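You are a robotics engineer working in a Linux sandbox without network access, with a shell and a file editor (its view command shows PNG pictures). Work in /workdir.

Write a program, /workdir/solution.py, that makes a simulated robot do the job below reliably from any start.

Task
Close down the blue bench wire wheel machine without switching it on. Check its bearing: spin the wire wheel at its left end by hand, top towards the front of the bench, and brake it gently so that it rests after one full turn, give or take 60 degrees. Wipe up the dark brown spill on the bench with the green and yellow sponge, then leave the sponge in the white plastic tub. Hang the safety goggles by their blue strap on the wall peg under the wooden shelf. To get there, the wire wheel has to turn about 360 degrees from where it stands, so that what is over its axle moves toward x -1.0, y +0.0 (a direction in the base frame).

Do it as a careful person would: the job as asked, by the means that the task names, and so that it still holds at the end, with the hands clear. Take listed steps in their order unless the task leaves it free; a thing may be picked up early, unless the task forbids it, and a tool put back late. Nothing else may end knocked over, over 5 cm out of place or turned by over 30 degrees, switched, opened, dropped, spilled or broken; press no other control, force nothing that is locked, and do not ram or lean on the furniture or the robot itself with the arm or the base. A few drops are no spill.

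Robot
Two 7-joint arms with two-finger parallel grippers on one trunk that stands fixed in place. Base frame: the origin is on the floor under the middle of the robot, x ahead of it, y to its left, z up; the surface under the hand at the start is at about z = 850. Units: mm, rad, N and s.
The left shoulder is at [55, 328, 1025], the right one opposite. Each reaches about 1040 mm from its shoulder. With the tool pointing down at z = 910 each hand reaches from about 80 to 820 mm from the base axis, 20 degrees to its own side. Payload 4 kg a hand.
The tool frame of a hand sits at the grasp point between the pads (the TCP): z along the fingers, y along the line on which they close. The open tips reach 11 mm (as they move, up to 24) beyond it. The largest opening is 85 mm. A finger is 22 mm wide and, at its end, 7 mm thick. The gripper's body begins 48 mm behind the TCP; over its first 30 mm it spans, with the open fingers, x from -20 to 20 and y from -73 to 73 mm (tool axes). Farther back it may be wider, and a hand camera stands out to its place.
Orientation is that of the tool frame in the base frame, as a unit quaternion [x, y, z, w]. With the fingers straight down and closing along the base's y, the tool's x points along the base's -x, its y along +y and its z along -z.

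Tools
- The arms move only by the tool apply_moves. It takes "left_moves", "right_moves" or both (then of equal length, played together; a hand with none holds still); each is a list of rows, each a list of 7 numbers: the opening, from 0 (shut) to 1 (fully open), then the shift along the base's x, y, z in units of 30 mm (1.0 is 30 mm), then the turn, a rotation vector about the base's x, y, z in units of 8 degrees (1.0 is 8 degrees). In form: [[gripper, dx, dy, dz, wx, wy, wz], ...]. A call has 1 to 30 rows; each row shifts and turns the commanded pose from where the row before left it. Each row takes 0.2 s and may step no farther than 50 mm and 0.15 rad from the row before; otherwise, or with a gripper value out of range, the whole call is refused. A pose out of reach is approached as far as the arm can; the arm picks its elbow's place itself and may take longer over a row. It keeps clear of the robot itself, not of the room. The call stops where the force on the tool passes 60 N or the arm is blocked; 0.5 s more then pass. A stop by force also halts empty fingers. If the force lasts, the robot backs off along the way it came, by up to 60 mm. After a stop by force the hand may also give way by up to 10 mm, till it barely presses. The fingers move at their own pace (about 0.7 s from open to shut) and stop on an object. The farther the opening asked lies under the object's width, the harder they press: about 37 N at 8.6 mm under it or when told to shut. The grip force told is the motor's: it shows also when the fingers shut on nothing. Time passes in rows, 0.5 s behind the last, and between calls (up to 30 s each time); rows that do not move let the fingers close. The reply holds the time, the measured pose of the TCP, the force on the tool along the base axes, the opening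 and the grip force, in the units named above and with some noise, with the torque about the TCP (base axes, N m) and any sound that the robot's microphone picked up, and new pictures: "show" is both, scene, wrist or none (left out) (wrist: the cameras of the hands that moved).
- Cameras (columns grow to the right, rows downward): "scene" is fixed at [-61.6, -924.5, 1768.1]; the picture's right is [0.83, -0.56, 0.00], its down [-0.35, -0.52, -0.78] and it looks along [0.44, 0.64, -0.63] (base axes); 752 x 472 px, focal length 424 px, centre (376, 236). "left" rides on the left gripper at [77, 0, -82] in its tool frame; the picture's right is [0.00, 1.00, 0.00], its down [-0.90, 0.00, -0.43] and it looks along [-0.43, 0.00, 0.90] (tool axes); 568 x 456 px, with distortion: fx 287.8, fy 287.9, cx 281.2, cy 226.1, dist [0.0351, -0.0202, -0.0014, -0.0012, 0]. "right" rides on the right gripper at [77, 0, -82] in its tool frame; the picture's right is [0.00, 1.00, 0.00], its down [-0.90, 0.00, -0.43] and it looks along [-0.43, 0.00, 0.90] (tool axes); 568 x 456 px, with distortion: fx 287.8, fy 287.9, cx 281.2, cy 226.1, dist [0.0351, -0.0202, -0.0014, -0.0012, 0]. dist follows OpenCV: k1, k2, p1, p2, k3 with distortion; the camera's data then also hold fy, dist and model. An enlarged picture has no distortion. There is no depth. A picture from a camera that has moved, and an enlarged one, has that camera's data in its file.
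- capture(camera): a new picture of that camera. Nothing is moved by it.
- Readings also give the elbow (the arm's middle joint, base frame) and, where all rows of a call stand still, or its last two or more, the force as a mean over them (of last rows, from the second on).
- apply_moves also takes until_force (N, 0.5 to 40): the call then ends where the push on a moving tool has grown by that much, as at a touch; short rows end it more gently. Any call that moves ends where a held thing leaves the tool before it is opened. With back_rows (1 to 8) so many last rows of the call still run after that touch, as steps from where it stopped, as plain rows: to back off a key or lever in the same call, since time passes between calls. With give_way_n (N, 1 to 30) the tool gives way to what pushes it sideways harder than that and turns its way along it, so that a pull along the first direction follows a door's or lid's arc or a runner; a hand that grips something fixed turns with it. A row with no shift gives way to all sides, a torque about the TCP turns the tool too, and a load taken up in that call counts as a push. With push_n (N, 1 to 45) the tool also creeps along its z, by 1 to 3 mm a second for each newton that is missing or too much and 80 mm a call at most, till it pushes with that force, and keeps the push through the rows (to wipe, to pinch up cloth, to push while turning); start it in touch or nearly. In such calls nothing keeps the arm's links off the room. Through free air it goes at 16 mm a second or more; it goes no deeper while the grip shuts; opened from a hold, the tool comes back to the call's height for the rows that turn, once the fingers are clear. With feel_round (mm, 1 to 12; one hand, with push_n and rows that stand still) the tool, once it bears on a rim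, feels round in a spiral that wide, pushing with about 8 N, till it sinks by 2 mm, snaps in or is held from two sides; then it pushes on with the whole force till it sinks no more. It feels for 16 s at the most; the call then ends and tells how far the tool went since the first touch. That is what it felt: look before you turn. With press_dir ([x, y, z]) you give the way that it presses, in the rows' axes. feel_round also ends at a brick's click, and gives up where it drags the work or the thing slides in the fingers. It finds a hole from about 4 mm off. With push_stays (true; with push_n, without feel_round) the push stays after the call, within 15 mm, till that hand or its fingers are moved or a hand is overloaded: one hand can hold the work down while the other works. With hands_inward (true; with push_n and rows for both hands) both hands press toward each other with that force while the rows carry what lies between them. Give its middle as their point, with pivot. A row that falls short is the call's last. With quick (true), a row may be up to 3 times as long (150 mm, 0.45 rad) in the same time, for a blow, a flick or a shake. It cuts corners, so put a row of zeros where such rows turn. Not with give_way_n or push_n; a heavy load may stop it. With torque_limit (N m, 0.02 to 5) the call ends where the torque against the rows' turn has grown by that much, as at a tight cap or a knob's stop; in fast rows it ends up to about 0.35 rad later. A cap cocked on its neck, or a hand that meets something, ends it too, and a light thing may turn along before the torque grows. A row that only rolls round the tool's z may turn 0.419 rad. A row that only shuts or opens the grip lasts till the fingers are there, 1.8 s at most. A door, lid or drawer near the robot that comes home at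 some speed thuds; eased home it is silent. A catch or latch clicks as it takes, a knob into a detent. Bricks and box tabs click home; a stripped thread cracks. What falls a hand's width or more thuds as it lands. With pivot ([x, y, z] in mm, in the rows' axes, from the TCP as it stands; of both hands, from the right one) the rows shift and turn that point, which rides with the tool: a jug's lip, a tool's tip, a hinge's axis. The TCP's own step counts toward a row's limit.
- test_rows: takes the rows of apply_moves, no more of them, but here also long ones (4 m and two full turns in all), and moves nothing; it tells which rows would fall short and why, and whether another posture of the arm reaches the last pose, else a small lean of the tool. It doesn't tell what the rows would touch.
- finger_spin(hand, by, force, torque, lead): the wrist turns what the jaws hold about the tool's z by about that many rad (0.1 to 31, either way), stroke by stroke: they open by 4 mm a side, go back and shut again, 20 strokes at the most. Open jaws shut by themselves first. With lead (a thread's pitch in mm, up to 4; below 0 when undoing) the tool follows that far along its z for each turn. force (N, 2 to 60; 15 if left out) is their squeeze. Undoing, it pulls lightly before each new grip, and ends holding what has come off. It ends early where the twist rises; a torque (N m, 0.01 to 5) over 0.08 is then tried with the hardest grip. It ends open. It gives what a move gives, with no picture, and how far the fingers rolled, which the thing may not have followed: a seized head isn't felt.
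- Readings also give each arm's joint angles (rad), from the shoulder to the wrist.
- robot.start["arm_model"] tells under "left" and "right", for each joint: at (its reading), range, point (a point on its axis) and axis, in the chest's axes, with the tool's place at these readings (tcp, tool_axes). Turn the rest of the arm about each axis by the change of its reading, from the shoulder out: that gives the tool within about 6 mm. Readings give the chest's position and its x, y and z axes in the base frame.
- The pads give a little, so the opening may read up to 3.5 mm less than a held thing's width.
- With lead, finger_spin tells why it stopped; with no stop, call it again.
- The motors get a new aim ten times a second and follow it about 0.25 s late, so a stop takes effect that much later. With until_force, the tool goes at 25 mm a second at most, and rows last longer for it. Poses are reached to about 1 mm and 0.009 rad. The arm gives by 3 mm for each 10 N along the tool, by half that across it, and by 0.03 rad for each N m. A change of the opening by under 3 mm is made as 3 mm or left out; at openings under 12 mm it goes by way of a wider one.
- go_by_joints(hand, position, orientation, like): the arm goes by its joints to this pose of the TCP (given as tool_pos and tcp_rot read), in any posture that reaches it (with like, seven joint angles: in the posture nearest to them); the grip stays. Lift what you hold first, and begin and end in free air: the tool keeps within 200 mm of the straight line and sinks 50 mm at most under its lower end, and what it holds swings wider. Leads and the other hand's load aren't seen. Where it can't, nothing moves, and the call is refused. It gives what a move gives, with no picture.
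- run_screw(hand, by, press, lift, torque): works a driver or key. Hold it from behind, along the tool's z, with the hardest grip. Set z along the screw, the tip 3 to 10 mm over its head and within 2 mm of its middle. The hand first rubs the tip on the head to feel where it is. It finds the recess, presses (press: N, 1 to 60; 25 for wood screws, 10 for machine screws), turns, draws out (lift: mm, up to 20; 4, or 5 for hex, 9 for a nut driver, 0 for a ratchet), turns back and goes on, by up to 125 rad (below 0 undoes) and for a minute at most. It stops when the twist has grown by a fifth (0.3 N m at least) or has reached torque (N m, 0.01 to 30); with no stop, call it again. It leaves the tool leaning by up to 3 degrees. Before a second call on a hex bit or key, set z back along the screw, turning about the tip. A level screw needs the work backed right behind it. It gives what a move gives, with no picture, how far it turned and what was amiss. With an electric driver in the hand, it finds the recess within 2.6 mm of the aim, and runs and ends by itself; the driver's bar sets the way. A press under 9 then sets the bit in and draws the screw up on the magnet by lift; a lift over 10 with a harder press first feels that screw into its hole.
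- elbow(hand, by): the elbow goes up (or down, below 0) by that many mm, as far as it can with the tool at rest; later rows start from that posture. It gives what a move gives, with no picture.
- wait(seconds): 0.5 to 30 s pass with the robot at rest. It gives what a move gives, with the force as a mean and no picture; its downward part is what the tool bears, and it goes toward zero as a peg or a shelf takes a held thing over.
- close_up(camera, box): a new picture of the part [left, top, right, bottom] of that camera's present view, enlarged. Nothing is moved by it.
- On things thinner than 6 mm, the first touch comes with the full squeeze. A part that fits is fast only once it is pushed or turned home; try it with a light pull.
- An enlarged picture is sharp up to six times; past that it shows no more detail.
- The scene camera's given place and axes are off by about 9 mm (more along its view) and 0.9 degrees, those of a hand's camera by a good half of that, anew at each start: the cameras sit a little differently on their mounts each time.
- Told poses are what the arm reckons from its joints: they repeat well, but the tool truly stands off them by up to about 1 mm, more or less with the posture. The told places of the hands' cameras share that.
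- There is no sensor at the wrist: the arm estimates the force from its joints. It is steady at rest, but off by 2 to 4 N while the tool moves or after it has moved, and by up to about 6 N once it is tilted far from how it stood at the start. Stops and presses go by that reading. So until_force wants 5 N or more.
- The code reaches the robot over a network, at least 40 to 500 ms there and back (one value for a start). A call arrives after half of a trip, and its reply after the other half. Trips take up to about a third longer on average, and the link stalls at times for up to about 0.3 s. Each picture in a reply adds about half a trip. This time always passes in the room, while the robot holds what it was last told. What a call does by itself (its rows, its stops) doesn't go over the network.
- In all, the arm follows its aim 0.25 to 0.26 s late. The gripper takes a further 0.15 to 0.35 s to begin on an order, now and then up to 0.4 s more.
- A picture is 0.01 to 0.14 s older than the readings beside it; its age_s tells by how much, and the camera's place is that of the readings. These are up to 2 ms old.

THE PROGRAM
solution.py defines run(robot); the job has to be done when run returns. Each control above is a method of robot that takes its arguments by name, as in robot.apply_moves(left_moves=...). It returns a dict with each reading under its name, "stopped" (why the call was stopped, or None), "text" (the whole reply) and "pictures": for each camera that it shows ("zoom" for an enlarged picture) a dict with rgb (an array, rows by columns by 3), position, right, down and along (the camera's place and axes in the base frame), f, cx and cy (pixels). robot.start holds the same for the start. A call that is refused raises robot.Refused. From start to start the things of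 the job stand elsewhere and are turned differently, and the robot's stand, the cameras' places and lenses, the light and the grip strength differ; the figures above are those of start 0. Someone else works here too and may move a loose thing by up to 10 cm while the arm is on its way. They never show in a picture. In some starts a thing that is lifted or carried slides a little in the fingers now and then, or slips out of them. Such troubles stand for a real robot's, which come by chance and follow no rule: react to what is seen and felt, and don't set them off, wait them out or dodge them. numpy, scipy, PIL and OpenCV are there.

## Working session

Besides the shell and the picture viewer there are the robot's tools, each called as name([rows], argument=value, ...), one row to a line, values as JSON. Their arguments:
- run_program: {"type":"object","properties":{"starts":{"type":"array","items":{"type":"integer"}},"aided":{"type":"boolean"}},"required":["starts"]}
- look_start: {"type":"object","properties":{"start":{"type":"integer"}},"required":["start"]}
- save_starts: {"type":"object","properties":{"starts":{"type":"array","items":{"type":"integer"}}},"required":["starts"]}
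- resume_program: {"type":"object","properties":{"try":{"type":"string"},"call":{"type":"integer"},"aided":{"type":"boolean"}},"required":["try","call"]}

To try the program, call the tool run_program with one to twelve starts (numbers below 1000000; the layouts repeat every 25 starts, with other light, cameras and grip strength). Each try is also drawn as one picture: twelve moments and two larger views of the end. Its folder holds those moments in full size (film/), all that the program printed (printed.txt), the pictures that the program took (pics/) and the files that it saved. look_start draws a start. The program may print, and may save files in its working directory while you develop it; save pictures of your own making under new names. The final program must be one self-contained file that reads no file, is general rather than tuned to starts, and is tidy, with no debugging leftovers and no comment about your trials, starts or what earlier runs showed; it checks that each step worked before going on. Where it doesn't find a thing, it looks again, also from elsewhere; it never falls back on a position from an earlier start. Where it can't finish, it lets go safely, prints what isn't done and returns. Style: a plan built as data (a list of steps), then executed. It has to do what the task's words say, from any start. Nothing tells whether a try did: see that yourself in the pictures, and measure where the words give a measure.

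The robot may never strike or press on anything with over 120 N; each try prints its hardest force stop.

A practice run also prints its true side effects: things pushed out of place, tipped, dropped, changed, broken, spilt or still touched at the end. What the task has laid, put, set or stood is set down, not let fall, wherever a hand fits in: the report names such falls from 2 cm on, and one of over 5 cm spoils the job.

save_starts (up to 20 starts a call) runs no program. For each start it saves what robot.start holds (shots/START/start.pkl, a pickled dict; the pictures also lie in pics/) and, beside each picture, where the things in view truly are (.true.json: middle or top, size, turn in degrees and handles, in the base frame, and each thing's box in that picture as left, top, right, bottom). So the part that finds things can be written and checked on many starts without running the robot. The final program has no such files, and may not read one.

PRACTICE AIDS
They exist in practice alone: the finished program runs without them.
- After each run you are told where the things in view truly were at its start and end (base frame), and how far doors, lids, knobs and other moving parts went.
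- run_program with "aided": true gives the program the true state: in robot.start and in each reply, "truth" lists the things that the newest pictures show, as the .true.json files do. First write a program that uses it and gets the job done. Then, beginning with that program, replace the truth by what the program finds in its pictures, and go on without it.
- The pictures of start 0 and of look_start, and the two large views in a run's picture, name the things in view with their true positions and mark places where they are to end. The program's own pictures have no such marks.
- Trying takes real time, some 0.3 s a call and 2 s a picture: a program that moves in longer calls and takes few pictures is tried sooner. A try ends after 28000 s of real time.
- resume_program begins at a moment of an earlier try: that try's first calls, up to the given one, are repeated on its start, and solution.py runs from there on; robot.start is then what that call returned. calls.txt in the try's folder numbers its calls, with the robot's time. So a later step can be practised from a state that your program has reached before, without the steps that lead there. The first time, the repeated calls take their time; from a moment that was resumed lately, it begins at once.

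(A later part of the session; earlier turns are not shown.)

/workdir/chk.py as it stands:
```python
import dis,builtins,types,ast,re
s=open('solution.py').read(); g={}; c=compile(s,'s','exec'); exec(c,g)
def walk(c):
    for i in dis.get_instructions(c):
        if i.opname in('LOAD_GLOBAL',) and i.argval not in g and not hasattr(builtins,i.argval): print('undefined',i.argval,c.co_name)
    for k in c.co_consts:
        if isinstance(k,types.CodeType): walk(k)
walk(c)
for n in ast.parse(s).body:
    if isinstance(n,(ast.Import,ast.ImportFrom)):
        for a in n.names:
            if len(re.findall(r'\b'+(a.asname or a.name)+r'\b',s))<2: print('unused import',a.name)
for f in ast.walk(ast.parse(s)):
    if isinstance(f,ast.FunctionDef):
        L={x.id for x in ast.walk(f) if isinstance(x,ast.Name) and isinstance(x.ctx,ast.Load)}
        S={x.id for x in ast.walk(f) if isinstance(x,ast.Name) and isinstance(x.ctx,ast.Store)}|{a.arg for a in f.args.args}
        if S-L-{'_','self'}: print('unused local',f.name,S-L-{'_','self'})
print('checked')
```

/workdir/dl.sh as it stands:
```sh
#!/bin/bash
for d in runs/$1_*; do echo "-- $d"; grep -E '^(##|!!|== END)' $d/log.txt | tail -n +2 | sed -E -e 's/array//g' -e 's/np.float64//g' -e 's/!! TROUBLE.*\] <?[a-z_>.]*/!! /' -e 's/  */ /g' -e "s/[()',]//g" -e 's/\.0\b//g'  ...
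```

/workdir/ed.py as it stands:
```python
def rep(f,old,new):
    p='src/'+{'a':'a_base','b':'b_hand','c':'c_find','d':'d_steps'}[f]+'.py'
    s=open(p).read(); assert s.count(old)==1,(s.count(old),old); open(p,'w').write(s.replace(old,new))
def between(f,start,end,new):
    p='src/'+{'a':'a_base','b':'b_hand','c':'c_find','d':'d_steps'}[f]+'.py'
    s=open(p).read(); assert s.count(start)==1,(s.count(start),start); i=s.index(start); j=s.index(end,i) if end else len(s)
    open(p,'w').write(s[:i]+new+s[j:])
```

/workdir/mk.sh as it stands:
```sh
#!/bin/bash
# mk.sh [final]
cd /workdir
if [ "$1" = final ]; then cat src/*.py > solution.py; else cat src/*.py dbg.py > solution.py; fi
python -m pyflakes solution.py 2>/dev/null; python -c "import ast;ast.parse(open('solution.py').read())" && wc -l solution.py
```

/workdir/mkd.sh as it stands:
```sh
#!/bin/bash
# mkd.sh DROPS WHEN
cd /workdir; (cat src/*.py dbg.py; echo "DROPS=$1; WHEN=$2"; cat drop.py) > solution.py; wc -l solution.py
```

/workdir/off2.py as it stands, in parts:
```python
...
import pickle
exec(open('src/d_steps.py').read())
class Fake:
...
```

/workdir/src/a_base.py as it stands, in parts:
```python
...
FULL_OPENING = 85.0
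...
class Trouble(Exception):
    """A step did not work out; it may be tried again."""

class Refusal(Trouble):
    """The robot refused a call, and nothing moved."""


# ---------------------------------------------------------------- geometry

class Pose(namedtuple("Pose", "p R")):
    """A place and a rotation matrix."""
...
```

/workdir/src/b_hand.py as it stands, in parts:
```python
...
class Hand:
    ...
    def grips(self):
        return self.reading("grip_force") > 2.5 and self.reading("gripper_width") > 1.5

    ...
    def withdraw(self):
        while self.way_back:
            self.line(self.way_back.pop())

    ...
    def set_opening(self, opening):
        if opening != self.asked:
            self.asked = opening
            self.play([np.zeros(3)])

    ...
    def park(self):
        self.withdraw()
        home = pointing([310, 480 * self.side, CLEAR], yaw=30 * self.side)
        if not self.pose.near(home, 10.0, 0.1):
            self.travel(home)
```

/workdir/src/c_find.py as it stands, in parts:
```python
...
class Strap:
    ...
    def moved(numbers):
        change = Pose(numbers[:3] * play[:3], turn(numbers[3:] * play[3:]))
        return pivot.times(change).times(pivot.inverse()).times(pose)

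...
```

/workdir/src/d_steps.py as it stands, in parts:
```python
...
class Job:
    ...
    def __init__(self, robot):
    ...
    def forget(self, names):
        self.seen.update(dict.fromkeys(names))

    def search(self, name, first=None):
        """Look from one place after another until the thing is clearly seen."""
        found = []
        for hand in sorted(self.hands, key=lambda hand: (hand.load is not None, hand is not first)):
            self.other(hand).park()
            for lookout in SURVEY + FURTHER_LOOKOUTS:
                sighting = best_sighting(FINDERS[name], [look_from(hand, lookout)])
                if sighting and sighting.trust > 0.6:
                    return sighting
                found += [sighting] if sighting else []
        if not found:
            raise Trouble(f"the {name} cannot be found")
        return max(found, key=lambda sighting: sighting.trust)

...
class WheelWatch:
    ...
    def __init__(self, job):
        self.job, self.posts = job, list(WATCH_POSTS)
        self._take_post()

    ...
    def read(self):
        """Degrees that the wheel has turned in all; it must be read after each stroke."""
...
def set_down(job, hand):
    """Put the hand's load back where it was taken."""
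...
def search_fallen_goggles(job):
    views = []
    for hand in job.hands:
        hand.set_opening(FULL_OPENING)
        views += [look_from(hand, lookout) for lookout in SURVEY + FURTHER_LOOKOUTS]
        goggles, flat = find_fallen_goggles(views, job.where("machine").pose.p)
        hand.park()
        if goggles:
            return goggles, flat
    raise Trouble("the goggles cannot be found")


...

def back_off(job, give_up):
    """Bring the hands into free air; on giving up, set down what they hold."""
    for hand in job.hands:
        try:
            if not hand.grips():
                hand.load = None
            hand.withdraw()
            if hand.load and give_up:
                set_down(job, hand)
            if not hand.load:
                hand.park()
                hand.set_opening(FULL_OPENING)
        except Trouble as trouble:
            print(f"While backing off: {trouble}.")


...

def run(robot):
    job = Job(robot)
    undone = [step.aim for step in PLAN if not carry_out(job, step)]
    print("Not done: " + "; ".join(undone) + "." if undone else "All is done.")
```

```bash
cd /workdir && cat > e1.py <<'EOF'
from ed import *
rep('a', '''class Refusal(Trouble):
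    """The robot refused a call, and nothing moved."""
''', '''class Refusal(Trouble):
    """The robot refused a call, and nothing moved."""


class Missing(Trouble):
    """A thing was seen from none of the lookouts."""
''')
rep('d', 'raise Trouble(f"the {name} cannot be found")', 'raise Missing(f"the {name} cannot be found")')
rep('d', 'raise Trouble("the goggles cannot be found")', 'raise Missing("the goggles cannot be found")')
s = open('src/d_steps.py').read()
i, j = s.index('def back_off(job, give_up):'), s.index('def run(robot):')
s = s[:i] + '''def clear_hand(job, hand, give_up):
    if not hand.grips():
        hand.load = None
    hand.withdraw()
    if hand.load and give_up:
        set_down(job, hand)
    if not hand.load:
        hand.park()
        hand.set_opening(FULL_OPENING)


def back_off(job, give_up):
    """Bring the hands into free air; on giving up, set down what they hold."""
    for hand in job.hands:
        for _ in range(3):
            try:
                clear_hand(job, hand, give_up)
                break
            except Trouble as trouble:
                print(f"While backing off: {trouble}.")


def carry_out(job, step):
    """Try a step until it is done, its tries are used up or three searches have been in vain."""
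    searches = 0
    for attempt in range(1, step.tries + 1):
        try:
            step.action(job)
            return True
        except Trouble as trouble:
            print(f"Could not yet {step.aim}: {trouble}.")
            searches += isinstance(trouble, Missing)
        if attempt > 1:
            job.forget(step.things)
        give_up = attempt == step.tries or searches == 3
        back_off(job, give_up)
        if give_up:
            break
    return False


''' + s[j:]
open('src/d_steps.py', 'w').write(s)
EOF
python e1.py && sed -i 's/import traceback; _P("!! TROUBLE".*$/_P("!! TROUBLE", _last[0]); _bo(job, give_up)/' dbg.py && cat >> dbg.py <<'EOF'
_last = [None]
def _ti(s, *a):
    import traceback
    Exception.__init__(s, *a); _last[0] = f"{[(f.name, f.lineno) for f in traceback.extract_stack()[-7:-1]]} {a[0]}"
Trouble.__init__ = _ti
EOF
./mk.sh && python chk.py; grep -n '_last' dbg.py | cut -c1-120; cat sm.py | head -40
```

```text
1704 solution.py
unused import time
unused local _t {'s'}
checked
50:    _P("!! TROUBLE", _last[0]); _bo(job, give_up)
74:_last = [None]
77:    Exception.__init__(s, *a); _last[0] = f"{[(f.name, f.lineno) for f in traceback.extract_stack()[-7:-1]]} {a[0]}"
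"""summary of the logs of a run number"""
import sys,glob,re
for d in sorted(glob.glob(f'runs/{sys.argv[1]}_start*'),key=lambda d:int(d.split('start')[1])):
    L=open(d+'/log.txt').read().splitlines(); o=d.split('/')[1]
    tp=[re.findall(r'\d[\d.]*',l.replace('float64',''))[:2] for l in L if 'turn_of_pattern' in l]
    o+=' turns '+','.join(f"{(float(a)+90)%360-90:.0f}" for a,b in tp)+f" minclar {min([float(b) for a,b in tp] or [0]):.1f}"
    o+=' stain '+','.join(l.split()[-1][:5] for l in L if 'stain_left' in l)
    o+=' follow '+','.join(re.findall(r'trust ([\d.]+)',l)[0] for l in L if 'follow_goggles' in l)
    o+=' find '+','.join((l.split()[2][5:7]+(re.findall(r'trust [01]?([\d.]+)',l) or ['-'])[0]) for l in L if 'best_sighting' in l)[:150]
    o+=f" refused {sum('REFUSED' in l for l in L)}"
    print(o)
    for l in L:
        if l.startswith('!!'): print('    ',l[l.index('] ')+2:][:230].replace('<run_path>.',''), re.findall(r"\('(\w+)'",l)[1:4])
```

run_program(starts=[1103,1117,1112,1121,1106,1108])

```text
start 1103: the program ran to its end; ended at 345 s after 191 calls; force stops 0; side effects: none; picture: runs/043_start1103/film.png
truly, at the start (base frame, mm): wire wheel middle [700.0, -148.0, 980.0], turned to 0.0 degrees (shut 0.0, open 360.0); sponge middle [388.0, -2.0, 866.0]; plastic tub middle [266.0, 411.0, 873.0], turned -99.0 degrees; safety goggles middle [587.0, -465.0, 887.0], turned -154.0 degrees; tape measure middle [530.0, 254.0, 883.0], turned -70.0 degrees; hammer middle [530.0, 534.0, 866.0], turned -86.0 degrees; wire wheel switch middle [617.0, -238.0, 885.0], turned to -0.0 degrees (shut 0.0, open 35.0); pliers middle [642.0, 352.0, 858.0], turned -85.0 degrees; steel bar middle [490.0, -20.0, 856.0], turned -90.0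 degrees; nut middle [665.0, 132.0, 868.0], turned -121.0 degrees; wing nut middle [684.0, 156.0, 874.0], turned -157.0 degrees; steel bar middle [540.0, -20.0, 856.0], turned -87.0 degrees
truly, at the end (base frame, mm): wire wheel middle [700.0, -148.0, 980.0], turned to 360.8 degrees (shut 0.0, open 360.0); sponge middle [265.0, 423.0, 870.0]; plastic tub middle [265.0, 411.0, 873.0], turned -99.0 degrees; safety goggles middle [818.0, -103.0, 1226.0], turned -72.0 degrees; hammer middle [530.0, 534.0, 866.0], turned -86.0 degrees
truly, parts that move: wire wheel turns from 0 (shut) to 360 (open) degrees: 0 at the start, -0.9 to 360.8 on the way, 360.8 at the end; wire wheel switch turns from 0 (shut) to 35 (open) degrees: -0 at the start, -0 to -0 on the way, -0 at the end
All is done.

start 1117: the program ran to its end; ended at 319 s after 188 calls; force stops 0; side effects: none; picture: runs/043_start1117/film.png
truly, at the start (base frame, mm): wire wheel middle [650.0, -198.0, 980.0], turned to 0.0 degrees (shut 0.0, open 360.0); sponge middle [307.0, -41.0, 866.0]; plastic tub middle [223.0, 206.0, 873.0], turned 49.0 degrees; safety goggles middle [543.0, -498.0, 887.0], turned -104.0 degrees; hammer middle [453.0, 430.0, 866.0], turned -86.0 degrees; wire wheel switch middle [567.0, -288.0, 885.0], turned to -0.0 degrees (shut 0.0, open 35.0); tape measure middle [453.0, 150.0, 883.0], turned -70.0 degrees; pliers middle [565.0, 248.0, 858.0], turned -85.0 degrees; cross screwdriver middle [553.0, 490.0, 865.0], turned -82.0 degrees; steel bar middle [440.0, -70.0, 856.0], turned -90.0 degrees; flat screwdriver middle [613.0, 490.0, 865.0], turned -93.0 degrees; steel bar middle [490.0, -70.0, 856.0], turned -87.0 degrees; sanding block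 middle [453.0, 650.0, 865.0], turned -10.0 degrees; wire brush middle [683.0, 500.0, 870.0], turned -88.0 degrees; wing nut middle [607.0, 52.0, 874.0], turned -157.0 degrees
truly, at the end (base frame, mm): wire wheel middle [650.0, -198.0, 980.0], turned to 361.5 degrees (shut 0.0, open 360.0); sponge middle [214.0, 196.0, 870.0]; plastic tub middle [223.0, 207.0, 873.0], turned 49.0 degrees; safety goggles middle [772.0, -150.0, 1226.0], turned -90.0 degrees; hammer middle [453.0, 430.0, 866.0], turned -86.0 degrees; sanding block middle [453.0, 650.0, 865.0], turned -10.0 degrees; cross screwdriver middle [553.0, 490.0, 865.0], turned -82.0 degrees
truly, parts that move: wire wheel turns from 0 (shut) to 360 (open) degrees: 0 at the start, -0.3 to 362.1 on the way, 361.5 at the end; wire wheel switch turns from 0 (shut) to 35 (open) degrees: -0 at the start, -0 to -0 on the way, -0 at the end
All is done.

start 1112: the program ran to its end; ended at 422 s after 206 calls; force stops 0; side effects: none; picture: runs/043_start1112/film.png
truly, at the start (base frame, mm): wire wheel middle [850.0, -98.0, 980.0], turned to 0.0 degrees (shut 0.0, open 360.0); sponge middle [518.0, 160.0, 866.0]; plastic tub middle [435.0, 367.0, 873.0], turned -52.0 degrees; safety goggles middle [480.0, -388.0, 887.0], turned 173.0 degrees; tape measure middle [628.0, 250.0, 883.0], turned -70.0 degrees; hammer middle [628.0, 530.0, 866.0], turned -86.0 degrees
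truly, at the end (base frame, mm): wire wheel middle [850.0, -98.0, 980.0], turned to 358.2 degrees (shut 0.0, open 360.0); sponge middle [442.0, 356.0, 870.0]; plastic tub middle [434.0, 367.0, 873.0], turned -52.0 degrees; safety goggles middle [976.0, -52.0, 1226.0], turned -77.0 degrees
truly, parts that move: wire wheel turns from 0 (shut) to 360 (open) degrees: 0 at the start, -1.1 to 358.2 on the way, 358.2 at the end; wire wheel switch turns from 0 (shut) to 35 (open) degrees: -0 at the start, -0 to -0 on the way, -0 at the end
Could not yet hang the goggles on the peg: the goggles left the right hand.
All is done.

start 1121: the program ran to its end; ended at 301 s after 166 calls; force stops 0; side effects: none; picture: runs/043_start1121/film.png
truly, at the start (base frame, mm): wire wheel middle [850.0, -198.0, 980.0], turned to 0.0 degrees (shut 0.0, open 360.0); sponge middle [438.0, -69.0, 866.0]; plastic tub middle [419.0, 257.0, 873.0], turned 123.0 degrees; safety goggles middle [681.0, -414.0, 887.0], turned -6.0 degrees; hammer middle [680.0, 471.0, 866.0], turned -86.0 degrees; tape measure middle [680.0, 191.0, 883.0], turned -70.0 degrees
truly, at the end (base frame, mm): wire wheel middle [850.0, -198.0, 980.0], turned to 349.0 degrees (shut 0.0, open 360.0); sponge middle [415.0, 268.0, 870.0]; plastic tub middle [419.0, 256.0, 873.0], turned 123.0 degrees; safety goggles middle [977.0, -151.0, 1226.0], turned -79.0 degrees
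truly, parts that move: wire wheel turns from 0 (shut) to 360 (open) degrees: 0 at the start, -1.5 to 349 on the way, 349 at the end; wire wheel switch turns from 0 (shut) to 35 (open) degrees: -0 at the start, -0 to -0 on the way, -0 at the end
All is done.

start 1106: the program ran to its end; ended at 365 s after 186 calls; force stops 0; side effects: none; picture: runs/043_start1106/film.png
truly, at the start (base frame, mm): wire wheel middle [650.0, -148.0, 980.0], turned to 0.0 degrees (shut 0.0, open 360.0); sponge middle [192.0, 19.0, 866.0]; plastic tub middle [242.0, 405.0, 873.0], turned 145.0 degrees; safety goggles middle [305.0, -331.0, 887.0], turned 30.0 degrees; hammer middle [494.0, 480.0, 866.0], turned -86.0 degrees; tape measure middle [495.0, 200.0, 883.0], turned -70.0 degrees; wire wheel switch middle [567.0, -238.0, 885.0], turned to -0.0 degrees (shut 0.0, open 35.0); pliers middle [606.0, 298.0, 858.0], turned -85.0 degrees; cross screwdriver middle [594.0, 540.0, 865.0], turned -82.0 degrees; steel bar middle [440.0, -20.0, 856.0], turned -90.0 degrees; steel bar middle [490.0, -20.0, 856.0], turned -87.0 degrees; wing nut middle [648.0, 102.0, 874.0], turned -157.0 degrees; flat screwdriver middle [654.0, 540.0, 865.0], turned -93.0 degrees; nut middle [629.0, 78.0, 868.0], turned -121.0 degrees
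truly, at the end (base frame, mm): wire wheel middle [650.0, -148.0, 980.0], turned to 361.0 degrees (shut 0.0, open 360.0); sponge middle [248.0, 397.0, 870.0]; plastic tub middle [242.0, 405.0, 873.0], turned 145.0 degrees; safety goggles middle [775.0, -102.0, 1226.0], turned -79.0 degrees; hammer middle [494.0, 480.0, 866.0], turned -86.0 degrees
truly, parts that move: wire wheel turns from 0 (shut) to 360 (open) degrees: 0 at the start, -0.9 to 361.5 on the way, 361 at the end; wire wheel switch turns from 0 (shut) to 35 (open) degrees: -0 at the start, -0 to -0 on the way, -0 at the end
All is done.

start 1108: the program ran to its end; ended at 437 s after 222 calls; force stops 0; side effects: none; picture: runs/043_start1108/film.png
truly, at the start (base frame, mm): wire wheel middle [650.0, -148.0, 980.0], turned to 0.0 degrees (shut 0.0, open 360.0); sponge middle [200.0, 66.0, 866.0]; plastic tub middle [245.0, 378.0, 873.0], turned 141.0 degrees; safety goggles middle [328.0, -412.0, 887.0], turned -106.0 degrees; tape measure middle [480.0, 246.0, 883.0], turned -70.0 degrees; hammer middle [480.0, 526.0, 866.0], turned -86.0 degrees; wire wheel switch middle [567.0, -238.0, 885.0], turned to -0.0 degrees (shut 0.0, open 35.0); pliers middle [592.0, 344.0, 858.0], turned -85.0 degrees; wing nut middle [634.0, 148.0, 874.0], turned -157.0 degrees; nut middle [615.0, 124.0, 868.0], turned -121.0 degrees; steel bar middle [440.0, -20.0, 856.0], turned -90.0 degrees; cross screwdriver middle [580.0, 586.0, 865.0], turned -82.0 degrees; steel bar middle [490.0, -20.0, 856.0], turned -87.0 degrees; nut middle [666.0, 148.0, 868.0], turned -84.0 degrees; washer middle [622.0, 94.0, 865.0], turned 128.0 degrees; bolt middle [648.0, 118.0, 873.0], turned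 90.0 degrees
truly, at the end (base frame, mm): wire wheel middle [650.0, -148.0, 980.0], turned to 356.8 degrees (shut 0.0, open 360.0); sponge middle [232.0, 383.0, 870.0]; plastic tub middle [244.0, 378.0, 873.0], turned 141.0 degrees; safety goggles middle [775.0, -103.0, 1226.0], turned -83.0 degrees; hammer middle [480.0, 526.0, 866.0], turned -86.0 degrees
truly, parts that move: wire wheel turns from 0 (shut) to 360 (open) degrees: 0 at the start, -0.2 to 356.9 on the way, 356.8 at the end; wire wheel switch turns from 0 (shut) to 35 (open) degrees: -0 at the start, -0 to -0 on the way, -0 at the end
Could not yet hang the goggles on the peg: the goggles left the right hand.
All is done.
```

```bash
cd /workdir && python sm.py 043; for n in 1112 1108; do echo == $n; grep -n -B12 -A5 'TROUBLE' runs/043_start$n/log.txt | cut -c1-170; done
```

```text
043_start1103 turns 41,38,40,37,40,40,31,42,32,19,0 minclar 4.9 stain 0.0 follow 0.62,0.55,0.55,1.00 find ma.90,sp.99,sp.94,tu.76,go.71,sp.94,tu.48,sp.90,tu.94,go.63 refused 2
043_start1106 turns 38,36,36,39,38,37,38,37,32,29,0 minclar 6.7 stain 0.0 follow 0.60,0.58,0.60,1.00 find ma.85,sp.98,sp.94,tu.85,go.00,sp.94,tu.46,sp.94,tu.94,go.72 refused 0
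043_start1108 turns 41,39,42,44,45,40,40,33,33,0 minclar 5.8 stain 0.0 follow 2.22,2.22,2.22,2.22,2.22,2.22,2.20,2.21,2.22,2.22,2.22,2.22,2.22,1.79,0.97,0.62,0.63,0.63,1.00 find ma.94,sp.97,sp.96,tu.89,go.00,sp.93,tu.47,sp.90,tu.93,go.97 refused 0
     the goggles left the right hand ['pinch_strap', 'withdraw', 'line']
043_start1112 turns 55,54,54,52,58,51,33,0 minclar 5.5 stain 0.0 follow 0.59,2.19,2.21,2.25,2.25,2.14,2.21,0.84,1.78,2.07,2.09,2.25,2.25,2.25,1.91,0.98,0.58,0.54,0.54,1.00 find ma.99,sp.98,sp.94,tu.93,go.00,sp.95,tu.47,sp.94,tu.94,go.78 refused 0
     the goggles left the right hand ['travel', 'rise', 'line']
043_start1117 turns 35,35,36,39,39,39,37,38,32,30,0 minclar 6.0 stain 0.0 follow 0.58,0.61,0.61,0.99 find ma.95,sp.98,sp.94,tu.86,go.59,sp.95,tu.48,sp.95,tu.94,go.73 refused 0
043_start1121 turns 68,61,60,58,32,37,33,0 minclar 5.4 stain 0.0 follow 0.63,0.62,0.62,0.98 find ma.00,sp.00,sp.95,tu.94,go.94,sp.93,tu.48,sp.95,tu.94,go.70 refused 1
== 1112
184-# dump 5
185-# best_sighting find_goggles [ 479.8 -389.   850. ] yaw 170 trust 0.78 None
186- 138 t246 ap r [ 532.9 -456.2  978. ] F [ 0.8  1.4 -0.7] w 32.0 g 0.1 q [-0.2  0.5  0.   1.4 -0.   1.2 -2.3]  
187- 139 t251 ap r [ 533.3 -456.2  877.1] F [ 2.9 -0.1  0.2] w 32.0 g 0.0 q [-0.2  0.6  0.1  1.6 -0.   0.9 -2.3] {'until_force': 8.0} 
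188- 140 t252 ap r [ 533.3 -456.2  876.8] F [ 3.  -0.3  0. ] w 4.4 g 27.8 q [-0.2  0.6  0.1  1.6 -0.   0.9 -2.3]  
189- 141 t254 ap r [ 533.4 -456.4  957.6] F [ 1.9  1.2 -1.3] w 4.4 g 27.6 q [-0.2  0.5  0.   1.5 -0.   1.2 -2.3]  
190- 142 t256 ap r [ 674.  -270.5  958.3] F [ 0.9  0.3 -1.7] w 4.4 g 27.5 q [ 0.1  0.8  0.   0.9 -0.   1.4 -2.7]  
191- 143 capture {'camera': 'right'}
192-# dump 6
193-# follow_goggles  [ 623.  -203.5  930.7] yaw 169 trust 0.59 None
194-# in hand back [60.7 26.7 16.5] turned [ 1.8 -0.6  0.4] moved [-0.8 -0.9 -0.4]
195- 144 t258 ap r [ 564.7 -280.9 1160.4] F [ 0.4  2.2 -0.5] w 0.0 g 23.4 q [ 0.1  0.5  0.1  0.8 -0.   1.8 -2.7]  stopped in row 6 (right hand): the held thing left the t
196:!! TROUBLE [('hang_goggles', 1542), ('travel', 517), ('rise', 511), ('line', 457), ('play', 447), ('_call', 427)] the goggles left the right hand
197- 145 t260 ap r [ 496.4 -287.9 1229.9] F [ 2.1  0.5 -1.3] w 0.0 g 23.9 q [ 0.1  0.4  0.1  0.8 -0.   2.  -2.7]  
198- 146 t269 go r [ 309.7 -480.  1229.5] F [2.2 0.1 0.3] w 0.0 g 24.3 q [-0.5 -0.   0.1  1.3  0.   1.9  0. ]  
199- 147 t271 ap r [ 310.1 -480.  1229.9] F [2.1 0.4 0.5] w 85.1 g 0.0 q [-0.5 -0.   0.1  1.3  0.   1.9  0. ]  
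200- 148 t274 go r [ 469.  -368.  1243.8] F [2.1 1.8 0.9] w 85.1 g 0.0 q [ 0.  -0.2  0.   1.6  0.1  1.1 -0.1]  
201- 149 t277 go r [ 627.7 -256.5 1258. ] F [2.8 1.5 0.2] w 85.1 g 0.1 q [ 0.1 -0.  -0.1  1.8  0.2  0.3 -0.1]  
== 1108
199- 149 t265 go r [ 544.7 -139.8 1236.9] F [2.2 2.1 1.2] w 32.0 g 0.1 q [ 0.6 -0.1 -0.   2.2 -1.  -0.5  0.5]  
200- 150 t268 go r [ 497.2 -215.4 1202.3] F [3.4 0.4 0.6] w 32.0 g 0.1 q [ 0.2 -0.3 -0.   2.2 -0.7  0.2 -0. ]  
201- 151 t270 go r [ 451.3 -292.9 1165.9] F [0.1 1.5 0.4] w 32.0 g 0.1 q [-0.1 -0.3 -0.   1.9 -0.3  0.9 -0.5]  
202- 152 t273 go r [ 404.4 -369.2 1130.4] F [ 0.   0.7 -0.2] w 32.0 g 0.1 q [-0.2  0.1 -0.   1.5 -0.   1.6 -1.1]  
203- 153 t275 ap r [ 404.1 -369.3  977.7] F [-0.9 -0.3  0.3] w 32.0 g 0.2 q [-0.1  0.2 -0.   1.9  0.   1.1 -1.1]  
204- 154 capture {'camera': 'right'}
205-# dump 5
206-# best_sighting find_goggles [ 328.8 -412.4  850. ] yaw -107 trust 0.97 None
207- 155 t276 ap r [ 401.7 -367.1  977.8] F [ 0.  -0.3 -0.5] w 32.0 g 0.1 q [-0.1  0.2 -0.   1.9  0.   1.1 -1. ]  
208- 156 t281 ap r [ 401.2 -367.3  876.4] F [-0.9  0.5 -0.3] w 32.0 g 0.0 q [-0.1  0.3 -0.   2.1  0.   0.7 -1. ] {'until_force': 8.0} 
209- 157 t283 ap r [ 401.1 -367.3  876.3] F [-0.6  0.9  0.7] w 5.3 g 19.9 q [-0.1  0.3 -0.   2.1  0.   0.7 -1. ]  
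210- 158 t284 ap r [ 402.5 -367.4  958.3] F [-1.2 -0.6 -0.3] w 0.0 g 17.1 q [-0.1  0.2 -0.   1.9  0.   1.  -1. ]  stopped in row 3 (right hand): the held thing left the t
211:!! TROUBLE [('take_goggles', 1452), ('pinch_strap', 1446), ('withdraw', 466), ('line', 457), ('play', 447), ('_call', 427)] the goggles left the right hand
212- 159 t286 ap r [ 485.9 -214.3  957.3] F [-1.6 -0.4 -0.7] w 0.0 g 17.3 q [ 0.2  0.4 -0.1  1.6  0.   1.1 -1.5]  
213- 160 t289 ap r [ 482.9 -214.3 1229.2] F [-1.9 -1.2 -1.1] w 0.0 g 17.4 q [ 0.2  0.4 -0.1  0.8  0.   2.  -1.4]  
214- 161 t294 go r [ 310.7 -480.2 1229.8] F [-0.8  0.  -0.5] w 0.0 g 17.9 q [-0.4 -0.   0.1  1.3  0.   1.9  0. ]  
215- 162 t296 ap r [ 310.8 -480.1 1229.8] F [-0.9  0.  -0.5] w 85.2 g 0.0 q [-0.4 -0.   0.1  1.3  0.   1.9  0. ]  
216- 163 t299 go r [ 380.3 -409.  1240.5] F [-1.2 -0.8  0.4] w 85.2 g 0.2 q [-0.1 -0.4  0.1  1.7  0.1  1.2 -0.1]  
```

View /workdir/runs/043_start1108/film.png

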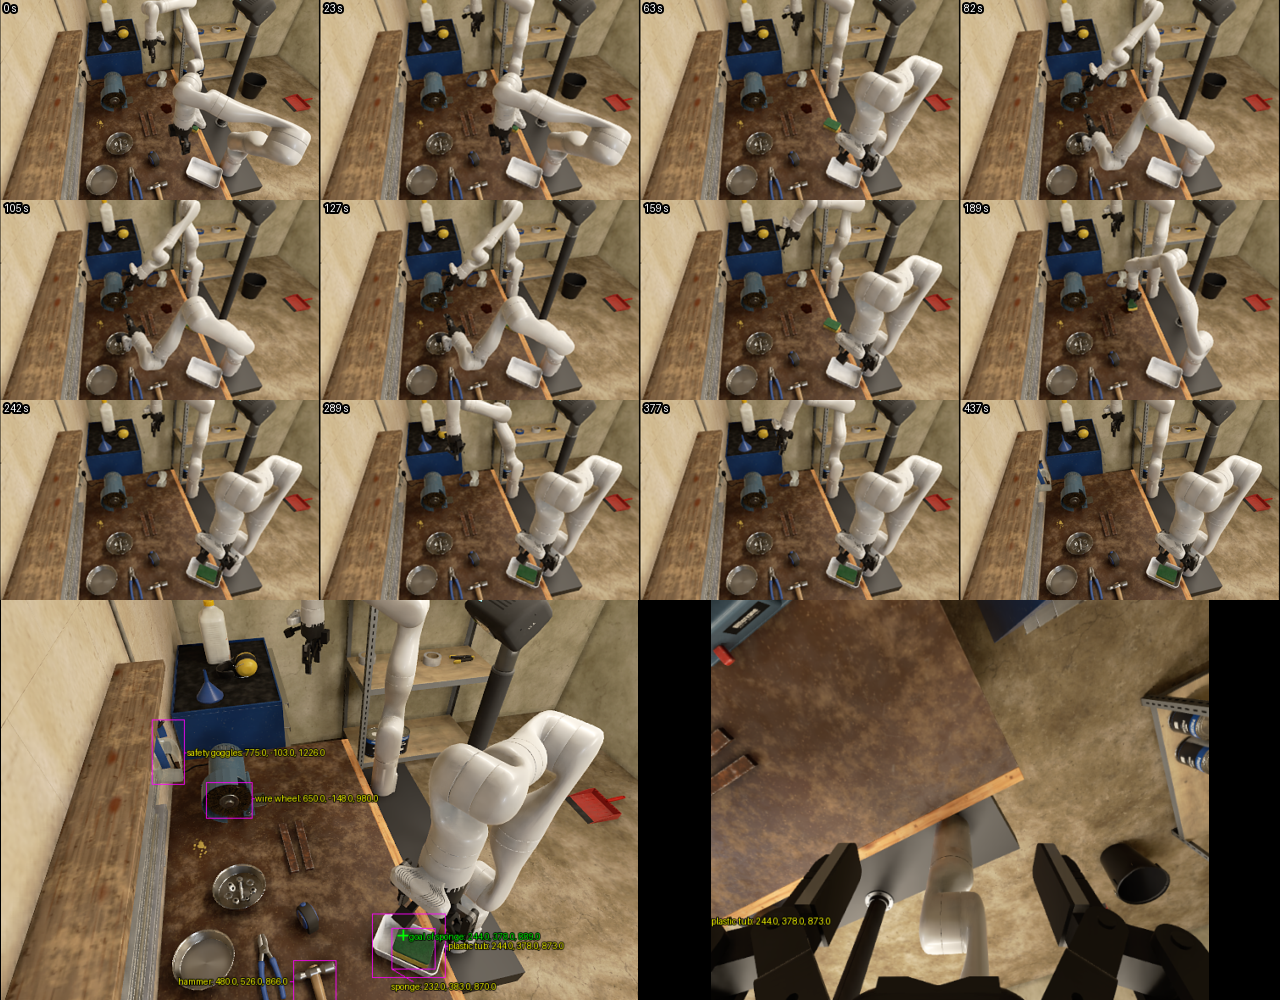

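run_program(starts=[1002,1012], aided=true)

```text
start 1002: the program ran to its end; ended at 320 s after 172 calls; force stops 0; side effects: none; picture: runs/044_start1002/film.png
truly, at the start (base frame, mm): wire wheel middle [800.0, -48.0, 980.0], turned to 0.0 degrees (shut 0.0, open 360.0); sponge middle [367.0, 151.0, 866.0]; plastic tub middle [404.0, 359.0, 873.0], turned 157.0 degrees; safety goggles middle [562.0, -274.0, 887.0], turned 56.0 degrees; wall peg top [960.0, 0.0, 1304.0], turned -90.0 degrees; tape measure middle [630.0, 263.0, 883.0], turned -70.0 degrees; hammer middle [630.0, 543.0, 866.0], turned -86.0 degrees; steel bar middle [590.0, 80.0, 856.0], turned -90.0 degrees
truly, at the end (base frame, mm): wire wheel middle [800.0, -48.0, 980.0], turned to 361.6 degrees (shut 0.0, open 360.0); sponge middle [414.0, 353.0, 870.0]; plastic tub middle [403.0, 358.0, 873.0], turned 157.0 degrees; safety goggles middle [920.0, -2.0, 1225.0], turned -71.0 degrees; wall peg top [960.0, 0.0, 1304.0], turned -90.0 degrees
truly, parts that move: wire wheel turns from 0 (shut) to 360 (open) degrees: 0 at the start, -0.7 to 361.6 on the way, 361.6 at the end; wire wheel switch turns from 0 (shut) to 35 (open) degrees: -0 at the start, -0 to -0 on the way, -0 at the end
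All is done.

start 1012: the program ran to its end; ended at 291 s after 162 calls; force stops 0; side effects: none; picture: runs/044_start1012/film.png
truly, at the start (base frame, mm): wire wheel middle [850.0, -98.0, 980.0], turned to 0.0 degrees (shut 0.0, open 360.0); sponge middle [518.0, 160.0, 866.0]; plastic tub middle [435.0, 367.0, 873.0], turned -52.0 degrees; safety goggles middle [480.0, -388.0, 887.0], turned 173.0 degrees; tape measure middle [628.0, 250.0, 883.0], turned -70.0 degrees; hammer middle [628.0, 530.0, 866.0], turned -86.0 degrees
truly, at the end (base frame, mm): wire wheel middle [850.0, -98.0, 980.0], turned to 360.0 degrees (shut 0.0, open 360.0); sponge middle [440.0, 357.0, 870.0]; plastic tub middle [434.0, 367.0, 873.0], turned -52.0 degrees; safety goggles middle [976.0, -52.0, 1225.0], turned -79.0 degrees
truly, parts that move: wire wheel turns from 0 (shut) to 360 (open) degrees: 0 at the start, -2.3 to 360 on the way, 360 at the end; wire wheel switch turns from 0 (shut) to 35 (open) degrees: -0 at the start, -0 to -0 on the way, -0 at the end
All is done.
```

```bash
cd /workdir && ./mkd.sh 2 "[1,2,2,3,3,4,5,6]"
```

```text
1742 solution.py
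```

run_program(starts=[1102,1104,1109,1113,1118,1122], aided=true)

```text
start 1102: the program ran to its end; ended at 805 s after 341 calls; force stops 0; side effects: sponge was laid on the spill, not wiped over it; picture: runs/045_start1102/film.png
truly, at the start (base frame, mm): wire wheel middle [800.0, -48.0, 980.0], turned to 0.0 degrees (shut 0.0, open 360.0); sponge middle [367.0, 151.0, 866.0]; plastic tub middle [404.0, 359.0, 873.0], turned 157.0 degrees; safety goggles middle [562.0, -274.0, 887.0], turned 56.0 degrees; tape measure middle [630.0, 263.0, 883.0], turned -70.0 degrees; hammer middle [630.0, 543.0, 866.0], turned -86.0 degrees; steel bar middle [590.0, 80.0, 856.0], turned -90.0 degrees
truly, at the end (base frame, mm): wire wheel middle [800.0, -48.0, 980.0], turned to 0.0 degrees (shut 0.0, open 360.0); sponge middle [357.0, 153.0, 866.0]; plastic tub middle [404.0, 359.0, 873.0], turned 157.0 degrees; safety goggles middle [493.0, 157.0, 887.0], turned 39.0 degrees
truly, parts that move: wire wheel turns from 0 (shut) to 360 (open) degrees: 0 at the start, 0 to 0 on the way, 0 at the end; wire wheel switch turns from 0 (shut) to 35 (open) degrees: -0 at the start, -0 to -0 on the way, -0 at the end
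Could not yet hang the goggles on the peg: the goggles left the right hand.
Could not yet hang the goggles on the peg: the fingers met something on their way to the strap.
Could not yet hang the goggles on the peg: the fingers met something on their way to the strap.
Could not yet hang the goggles on the peg: the fingers met something on their way to the strap.
Could not yet hang the goggles on the peg: the fingers met something on their way to the strap.
Could not yet hang the goggles on the peg: the fingers met something on their way to the strap.
Could not yet hang the goggles on the peg: the fingers met something on their way to the strap.
Could not yet hang the goggles on the peg: the fingers met something on their way to the strap.
Not done: hang the goggles on the peg.

start 1104: the program ran to its end; ended at 689 s after 237 calls; force stops 0; side effects: sponge was laid on the spill, not wiped over it; picture: runs/045_start1104/film.png
truly, at the start (base frame, mm): wire wheel middle [800.0, -48.0, 980.0], turned to 0.0 degrees (shut 0.0, open 360.0); sponge middle [441.0, 105.0, 866.0]; plastic tub middle [411.0, 311.0, 873.0], turned 165.0 degrees; safety goggles middle [510.0, -318.0, 887.0], turned -119.0 degrees; tape measure middle [585.0, 300.0, 883.0], turned -70.0 degrees; hammer middle [585.0, 580.0, 866.0], turned -86.0 degrees; pliers middle [697.0, 398.0, 858.0], turned -85.0 degrees; steel bar middle [590.0, 80.0, 856.0], turned -90.0 degrees
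truly, at the end (base frame, mm): wire wheel middle [800.0, -48.0, 980.0], turned to 0.0 degrees (shut 0.0, open 360.0); sponge middle [441.0, 105.0, 866.0]; plastic tub middle [411.0, 311.0, 873.0], turned 165.0 degrees; safety goggles middle [925.0, -4.0, 1226.0], turned -86.0 degrees
truly, parts that move: wire wheel turns from 0 (shut) to 360 (open) degrees: 0 at the start, 0 to 0 on the way, 0 at the end; wire wheel switch turns from 0 (shut) to 35 (open) degrees: -0 at the start, -0 to -0 on the way, -0 at the end
Could not yet hang the goggles on the peg: the goggles left the right hand.
Could not yet hang the goggles on the peg: the goggles left the right hand.
Could not yet hang the goggles on the peg: the goggles left the right hand.
Could not yet hang the goggles on the peg: the goggles left the right hand.
While backing off: the right hand was stopped: stopped in row 1 (right hand): the held thing left the tool; the commanded pose is now the measured one.
All is done.

start 1109: the program ran to its end; ended at 607 s after 251 calls; force stops 0; side effects: goggles is still touched; sponge was laid on the spill, not wiped over it; picture: runs/045_start1109/film.png
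truly, at the start (base frame, mm): wire wheel middle [750.0, -98.0, 980.0], turned to 0.0 degrees (shut 0.0, open 360.0); sponge middle [379.0, 112.0, 866.0]; plastic tub middle [363.0, 288.0, 873.0], turned -152.0 degrees; safety goggles middle [460.0, -305.0, 887.0], turned -97.0 degrees; wall peg top [910.0, -50.0, 1304.0], turned -90.0 degrees; hammer middle [580.0, 493.0, 866.0], turned -86.0 degrees; tape measure middle [580.0, 213.0, 883.0], turned -70.0 degrees; wire wheel switch middle [667.0, -188.0, 885.0], turned to -0.0 degrees (shut 0.0, open 35.0); pliers middle [692.0, 311.0, 858.0], turned -85.0 degrees; steel bar middle [540.0, 30.0, 856.0], turned -90.0 degrees
truly, at the end (base frame, mm): wire wheel middle [750.0, -98.0, 980.0], turned to 0.0 degrees (shut 0.0, open 360.0); sponge middle [379.0, 112.0, 866.0]; plastic tub middle [363.0, 288.0, 873.0], turned -152.0 degrees; safety goggles middle [-7.0, -141.0, 759.0], turned -100.0 degrees; wall peg top [910.0, -50.0, 1304.0], turned -90.0 degrees
truly, parts that move: wire wheel turns from 0 (shut) to 360 (open) degrees: 0 at the start, 0 to 0 on the way, 0 at the end; wire wheel switch turns from 0 (shut) to 35 (open) degrees: -0 at the start, -0 to -0 on the way, -0 at the end
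Could not yet hang the goggles on the peg: the fingers missed the goggles.
Could not yet hang the goggles on the peg: the goggles left the right hand.
Could not yet hang the goggles on the peg: the goggles cannot be found.
Could not yet hang the goggles on the peg: the goggles cannot be found.
Could not yet hang the goggles on the peg: the goggles cannot be found.
Not done: hang the goggles on the peg.

start 1113: the program ran to its end; ended at 753 s after 271 calls; force stops 0; side effects: sponge was laid on the spill, not wiped over it; picture: runs/045_start1113/film.png
truly, at the start (base frame, mm): wire wheel middle [650.0, -148.0, 980.0], turned to 0.0 degrees (shut 0.0, open 360.0); sponge middle [216.0, -16.0, 866.0]; plastic tub middle [230.0, 430.0, 873.0], turned -145.0 degrees; safety goggles middle [483.0, -360.0, 887.0], turned 118.0 degrees; tape measure middle [480.0, 234.0, 883.0], turned -70.0 degrees; hammer middle [480.0, 514.0, 866.0], turned -86.0 degrees; wire wheel switch middle [567.0, -238.0, 885.0], turned to -0.0 degrees (shut 0.0, open 35.0); pliers middle [592.0, 332.0, 858.0], turned -85.0 degrees; wing nut middle [634.0, 136.0, 874.0], turned -157.0 degrees; cross screwdriver middle [580.0, 574.0, 865.0], turned -82.0 degrees; nut middle [615.0, 112.0, 868.0], turned -121.0 degrees; steel bar middle [440.0, -20.0, 856.0], turned -90.0 degrees; steel bar middle [490.0, -20.0, 856.0], turned -87.0 degrees; nut middle [666.0, 136.0, 868.0], turned -84.0 degrees; washer middle [622.0, 82.0, 865.0], turned 128.0 degrees; bolt middle [648.0, 106.0, 873.0], turned 90.0 degrees
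truly, at the end (base frame, mm): wire wheel middle [650.0, -148.0, 980.0], turned to 0.0 degrees (shut 0.0, open 360.0); sponge middle [216.0, -16.0, 866.0]; plastic tub middle [230.0, 430.0, 873.0], turned -145.0 degrees; safety goggles middle [499.0, -213.0, 928.0], turned 66.0 degrees; hammer middle [480.0, 514.0, 866.0], turned -86.0 degrees
truly, parts that move: wire wheel turns from 0 (shut) to 360 (open) degrees: 0 at the start, 0 to 0 on the way, 0 at the end; wire wheel switch turns from 0 (shut) to 35 (open) degrees: -0 at the start, -0 to -0 on the way, -0 at the end
Could not yet hang the goggles on the peg: the goggles left the right hand.
Could not yet hang the goggles on the peg: the strap is out of reach.
Could not yet hang the goggles on the peg: the strap is out of reach.
Could not yet hang the goggles on the peg: the strap is out of reach.
Could not yet hang the goggles on the peg: the strap is out of reach.
Could not yet hang the goggles on the peg: the strap is out of reach.
Could not yet hang the goggles on the peg: the strap is out of reach.
Could not yet hang the goggles on the peg: the strap is out of reach.
Not done: hang the goggles on the peg.

start 1118: the program ran to its end; ended at 401 s after 153 calls; force stops 0; side effects: goggles was dropped, not set down; sponge was laid on the spill, not wiped over it; picture: runs/045_start1118/film.png
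truly, at the start (base frame, mm): wire wheel middle [700.0, -248.0, 980.0], turned to 0.0 degrees (shut 0.0, open 360.0); sponge middle [322.0, 85.0, 866.0]; plastic tub middle [351.0, 259.0, 873.0], turned 156.0 degrees; safety goggles middle [416.0, -484.0, 887.0], turned -151.0 degrees; hammer middle [530.0, 411.0, 866.0], turned -86.0 degrees; wire wheel switch middle [617.0, -338.0, 885.0], turned to -0.0 degrees (shut 0.0, open 35.0); tape measure middle [530.0, 131.0, 883.0], turned -70.0 degrees; steel bar middle [490.0, -120.0, 856.0], turned -90.0 degrees; steel bar middle [540.0, -120.0, 856.0], turned -87.0 degrees; pliers middle [642.0, 229.0, 858.0], turned -85.0 degrees; cross screwdriver middle [630.0, 471.0, 865.0], turned -82.0 degrees; sanding block middle [530.0, 631.0, 865.0], turned -10.0 degrees; flat screwdriver middle [690.0, 471.0, 865.0], turned -93.0 degrees
truly, at the end (base frame, mm): wire wheel middle [700.0, -248.0, 980.0], turned to 0.2 degrees (shut 0.0, open 360.0); sponge middle [322.0, 85.0, 866.0]; plastic tub middle [351.0, 259.0, 873.0], turned 156.0 degrees; safety goggles middle [852.0, -197.0, 1226.0], turned 114.0 degrees
truly, parts that move: wire wheel turns from 0 (shut) to 360 (open) degrees: 0 at the start, 0 to 0.2 on the way, 0.2 at the end; wire wheel switch turns from 0 (shut) to 35 (open) degrees: -0 at the start, -0 to -0 on the way, -0 at the end
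Could not yet hang the goggles on the peg: the goggles left the right hand.
Could not yet hang the goggles on the peg: the goggles left the right hand.
All is done.

start 1122: the program ran to its end; ended at 521 s after 202 calls; force stops 0; side effects: goggles on the floor; sponge was laid on the spill, not wiped over it; picture: runs/045_start1122/film.png
truly, at the start (base frame, mm): wire wheel middle [750.0, -198.0, 980.0], turned to 0.0 degrees (shut 0.0, open 360.0); sponge middle [410.0, -42.0, 866.0]; plastic tub middle [350.0, 426.0, 873.0], turned 124.0 degrees; safety goggles middle [512.0, -497.0, 887.0], turned -14.0 degrees; wall peg top [910.0, -150.0, 1304.0], turned -90.0 degrees; hammer middle [526.0, 430.0, 866.0], turned -86.0 degrees; tape measure middle [527.0, 150.0, 883.0], turned -70.0 degrees; pliers middle [638.0, 248.0, 858.0], turned -85.0 degrees; wire wheel switch middle [667.0, -288.0, 885.0], turned to -0.0 degrees (shut 0.0, open 35.0); cross screwdriver middle [626.0, 490.0, 865.0], turned -82.0 degrees; steel bar middle [540.0, -70.0, 856.0], turned -90.0 degrees; steel bar middle [590.0, -70.0, 856.0], turned -87.0 degrees; sanding block middle [526.0, 650.0, 865.0], turned -10.0 degrees; flat screwdriver middle [686.0, 490.0, 865.0], turned -93.0 degrees
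truly, at the end (base frame, mm): wire wheel middle [750.0, -198.0, 980.0], turned to 0.0 degrees (shut 0.0, open 360.0); sponge middle [410.0, -42.0, 866.0]; wall peg top [910.0, -150.0, 1304.0], turned -90.0 degrees
truly, parts that move: wire wheel turns from 0 (shut) to 360 (open) degrees: 0 at the start, 0 to 0 on the way, 0 at the end; wire wheel switch turns from 0 (shut) to 35 (open) degrees: -0 at the start, -0 to -0 on the way, -0 at the end
Could not yet hang the goggles on the peg: the goggles left the right hand.
Could not yet hang the goggles on the peg: the goggles cannot be found.
Could not yet hang the goggles on the peg: the goggles cannot be found.
Could not yet hang the goggles on the peg: the goggles cannot be found.
Not done: hang the goggles on the peg.
```

```bash
cd /workdir && ./dl.sh 045
```

```text
-- runs/045_start1102
## DROP at [-194.8 -15.4 254.6] tilt 61
## FALLEN 17 8 True [489. 159. 887.] hub [-310. 207.] top [ 0. 0. 100.] 1.5 TRUE [492 157 887] 1
!! fingers met something on their way to the strap
## FALLEN 33 8 True [490. 158. 887.] hub [-310. 206.] top [ 0. 0. 100.] 1.5 TRUE [492 157 887] 1
!! fingers met something on their way to the strap
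## FALLEN 49 8 True [490. 159. 887.] hub [-310. 207.] top [ 0. 0. 100.] 1.5 TRUE [492 157 887] 1
!! fingers met something on their way to the strap
## FALLEN 65 8 True [490. 159. 887.] hub [-310. 207.] top [ 0. 0. 100.] 1.5 TRUE [492 157 887] 1
!! fingers met something on their way to the strap
## FALLEN 81 8 True [489. 159. 887.] hub [-310. 207.] top [ 0. 0. 100.] 1.5 TRUE [492 157 887] 1
!! fingers met something on their way to the strap
## FALLEN 97 8 True [489. 159. 887.] hub [-310. 207.] top [ 0. 0. 100.] 1.5 TRUE [492 157 887] 1
!! fingers met something on their way to the strap
## FALLEN 113 8 True [490. 160. 887.] hub [-309. 208.] top [ 0. 0. 100.] 1.5 TRUE [493 157 887] 1
!! fingers met something on their way to the strap
== END False turn 0 peg [ 959.4 2.5 1305.2]
-- runs/045_start1104
## FALLEN 16 8 True [ 620. -219. 887.] hub [-178. -168.] top [ 0. 0. 100.] 2 TRUE [618 -217 887] 1
## DROP at [-226.8 -189.6 -20.4] tilt 16
## FALLEN 33 8 True [ 600. -215. 887.] hub [-198. -164.] top [ 0. 0. 100.] 2.1 TRUE [599 -213 887] 1
## DROP at [-224.4 -252.4 -22.2] tilt 0
## FALLEN 49 8 True [ 640. -223. 887.] hub [-158. -172.] top [ 0. 0. 100.] 2 TRUE [639 -222 887] 1
## FALLEN 65 8 True [ 529. -242. 887.] hub [-269. -191.] top [ 0. 0. 100.] 2.4 TRUE [529 -241 887] 1
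== END True turn 0 peg [ 960.3 -0.7 1304.3]
-- runs/045_start1109
!! fingers missed the goggles
## FALLEN 16 8 True [ 511. -247. 887.] hub [-238. -147.] top [ 0. 0. 100.] 2.4 TRUE [510 -248 887] 1
## DROP at [-108.3 -64.3 295.6] tilt 81
## FALLEN 31 8 False None TRUE [-7 -141 759] 154
## FALLEN 44 16 False None TRUE [-7 -141 759] 154
!! goggles cannot be found
## FALLEN 57 8 False None TRUE [-7 -141 759] 154
## FALLEN 70 16 False None TRUE [-7 -141 759] 154
!! goggles cannot be found
## FALLEN 83 8 False None TRUE [-7 -141 759] 154
## FALLEN 96 16 False None TRUE [-7 -141 759] 154
!! goggles cannot be found
== END False turn 0 peg [ 909.3 -51.1 1304.2]
-- runs/045_start1113
## DROP at [-245.9 -186.7 179.9] tilt 0
## FALLEN 19 8 False [ 496. -211. 930.] hub [-154. -63.] top [ 41. 72. -56.] 2.2 TRUE [499 -213 928] 88
## PINCH None
!! strap is out of reach
## FALLEN 34 8 False [ 497. -211. 930.] hub [-154. -63.] top [ 43. 71. -55.] 2.2 TRUE [499 -213 928] 88
## PINCH None
!! strap is out of reach
## FALLEN 49 8 False [ 496. -211. 930.] hub [-154. -63.] top [ 41. 72. -56.] 2.2 TRUE [499 -213 928] 88
## PINCH None
!! strap is out of reach
## FALLEN 64 8 False [ 497. -211. 930.] hub [-154. -63.] top [ 41. 72. -56.] 2.1 TRUE [499 -213 928] 88
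## PINCH None
!! strap is out of reach
## FALLEN 79 8 False [ 497. -211. 930.] hub [-153. -63.] top [ 42. 71. -57.] 2.2 TRUE [499 -213 928] 88
## PINCH None
!! strap is out of reach
## FALLEN 94 8 False [ 496. -211. 930.] hub [-154. -63.] top [ 40. 73. -56.] 2.1 TRUE [499 -213 928] 88
## PINCH None
!! strap is out of reach
## FALLEN 109 8 False [ 497. -211. 930.] hub [-154. -64.] top [ 43. 71. -56.] 2.2 TRUE [499 -213 928] 88
## PINCH None
!! strap is out of reach
== END False turn 0 peg [ 812.6 -100.1 1303.8]
-- runs/045_start1118
## DROP at [-131.7 -69.2 216.7] tilt 31
## FALLEN 17 8 True [ 418. -282. 872.] hub [-281. -33.] top [ -0. -47. -88.] 2.5 TRUE [420 -284 869] 154
## DROP at [-299.2 -153.3 179.1] tilt 0
## FALLEN 34 8 True [ 301. -467. 872.] hub [-398. -217.] top [ -0. -47. -88.] 2.1 TRUE [302 -465 869] 154
== END True turn 0 peg [ 861.9 -197.7 1303.8]
-- runs/045_start1122
## DROP at [-277.2 -44.5 181. ] tilt 0
## FALLEN 15 8 False None TRUE [659 -435 79] 90
## FALLEN 28 16 False None TRUE [659 -435 79] 90
!! goggles cannot be found
## FALLEN 41 8 False None TRUE [659 -435 79] 90
## FALLEN 54 16 False None TRUE [659 -435 79] 90
!! goggles cannot be found
## FALLEN 67 8 False None TRUE [659 -435 79] 90
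## FALLEN 80 16 False None TRUE [659 -435 79] 90
!! goggles cannot be found
== END False turn 0 peg [ 911.6 -149.8 1303.9]
```

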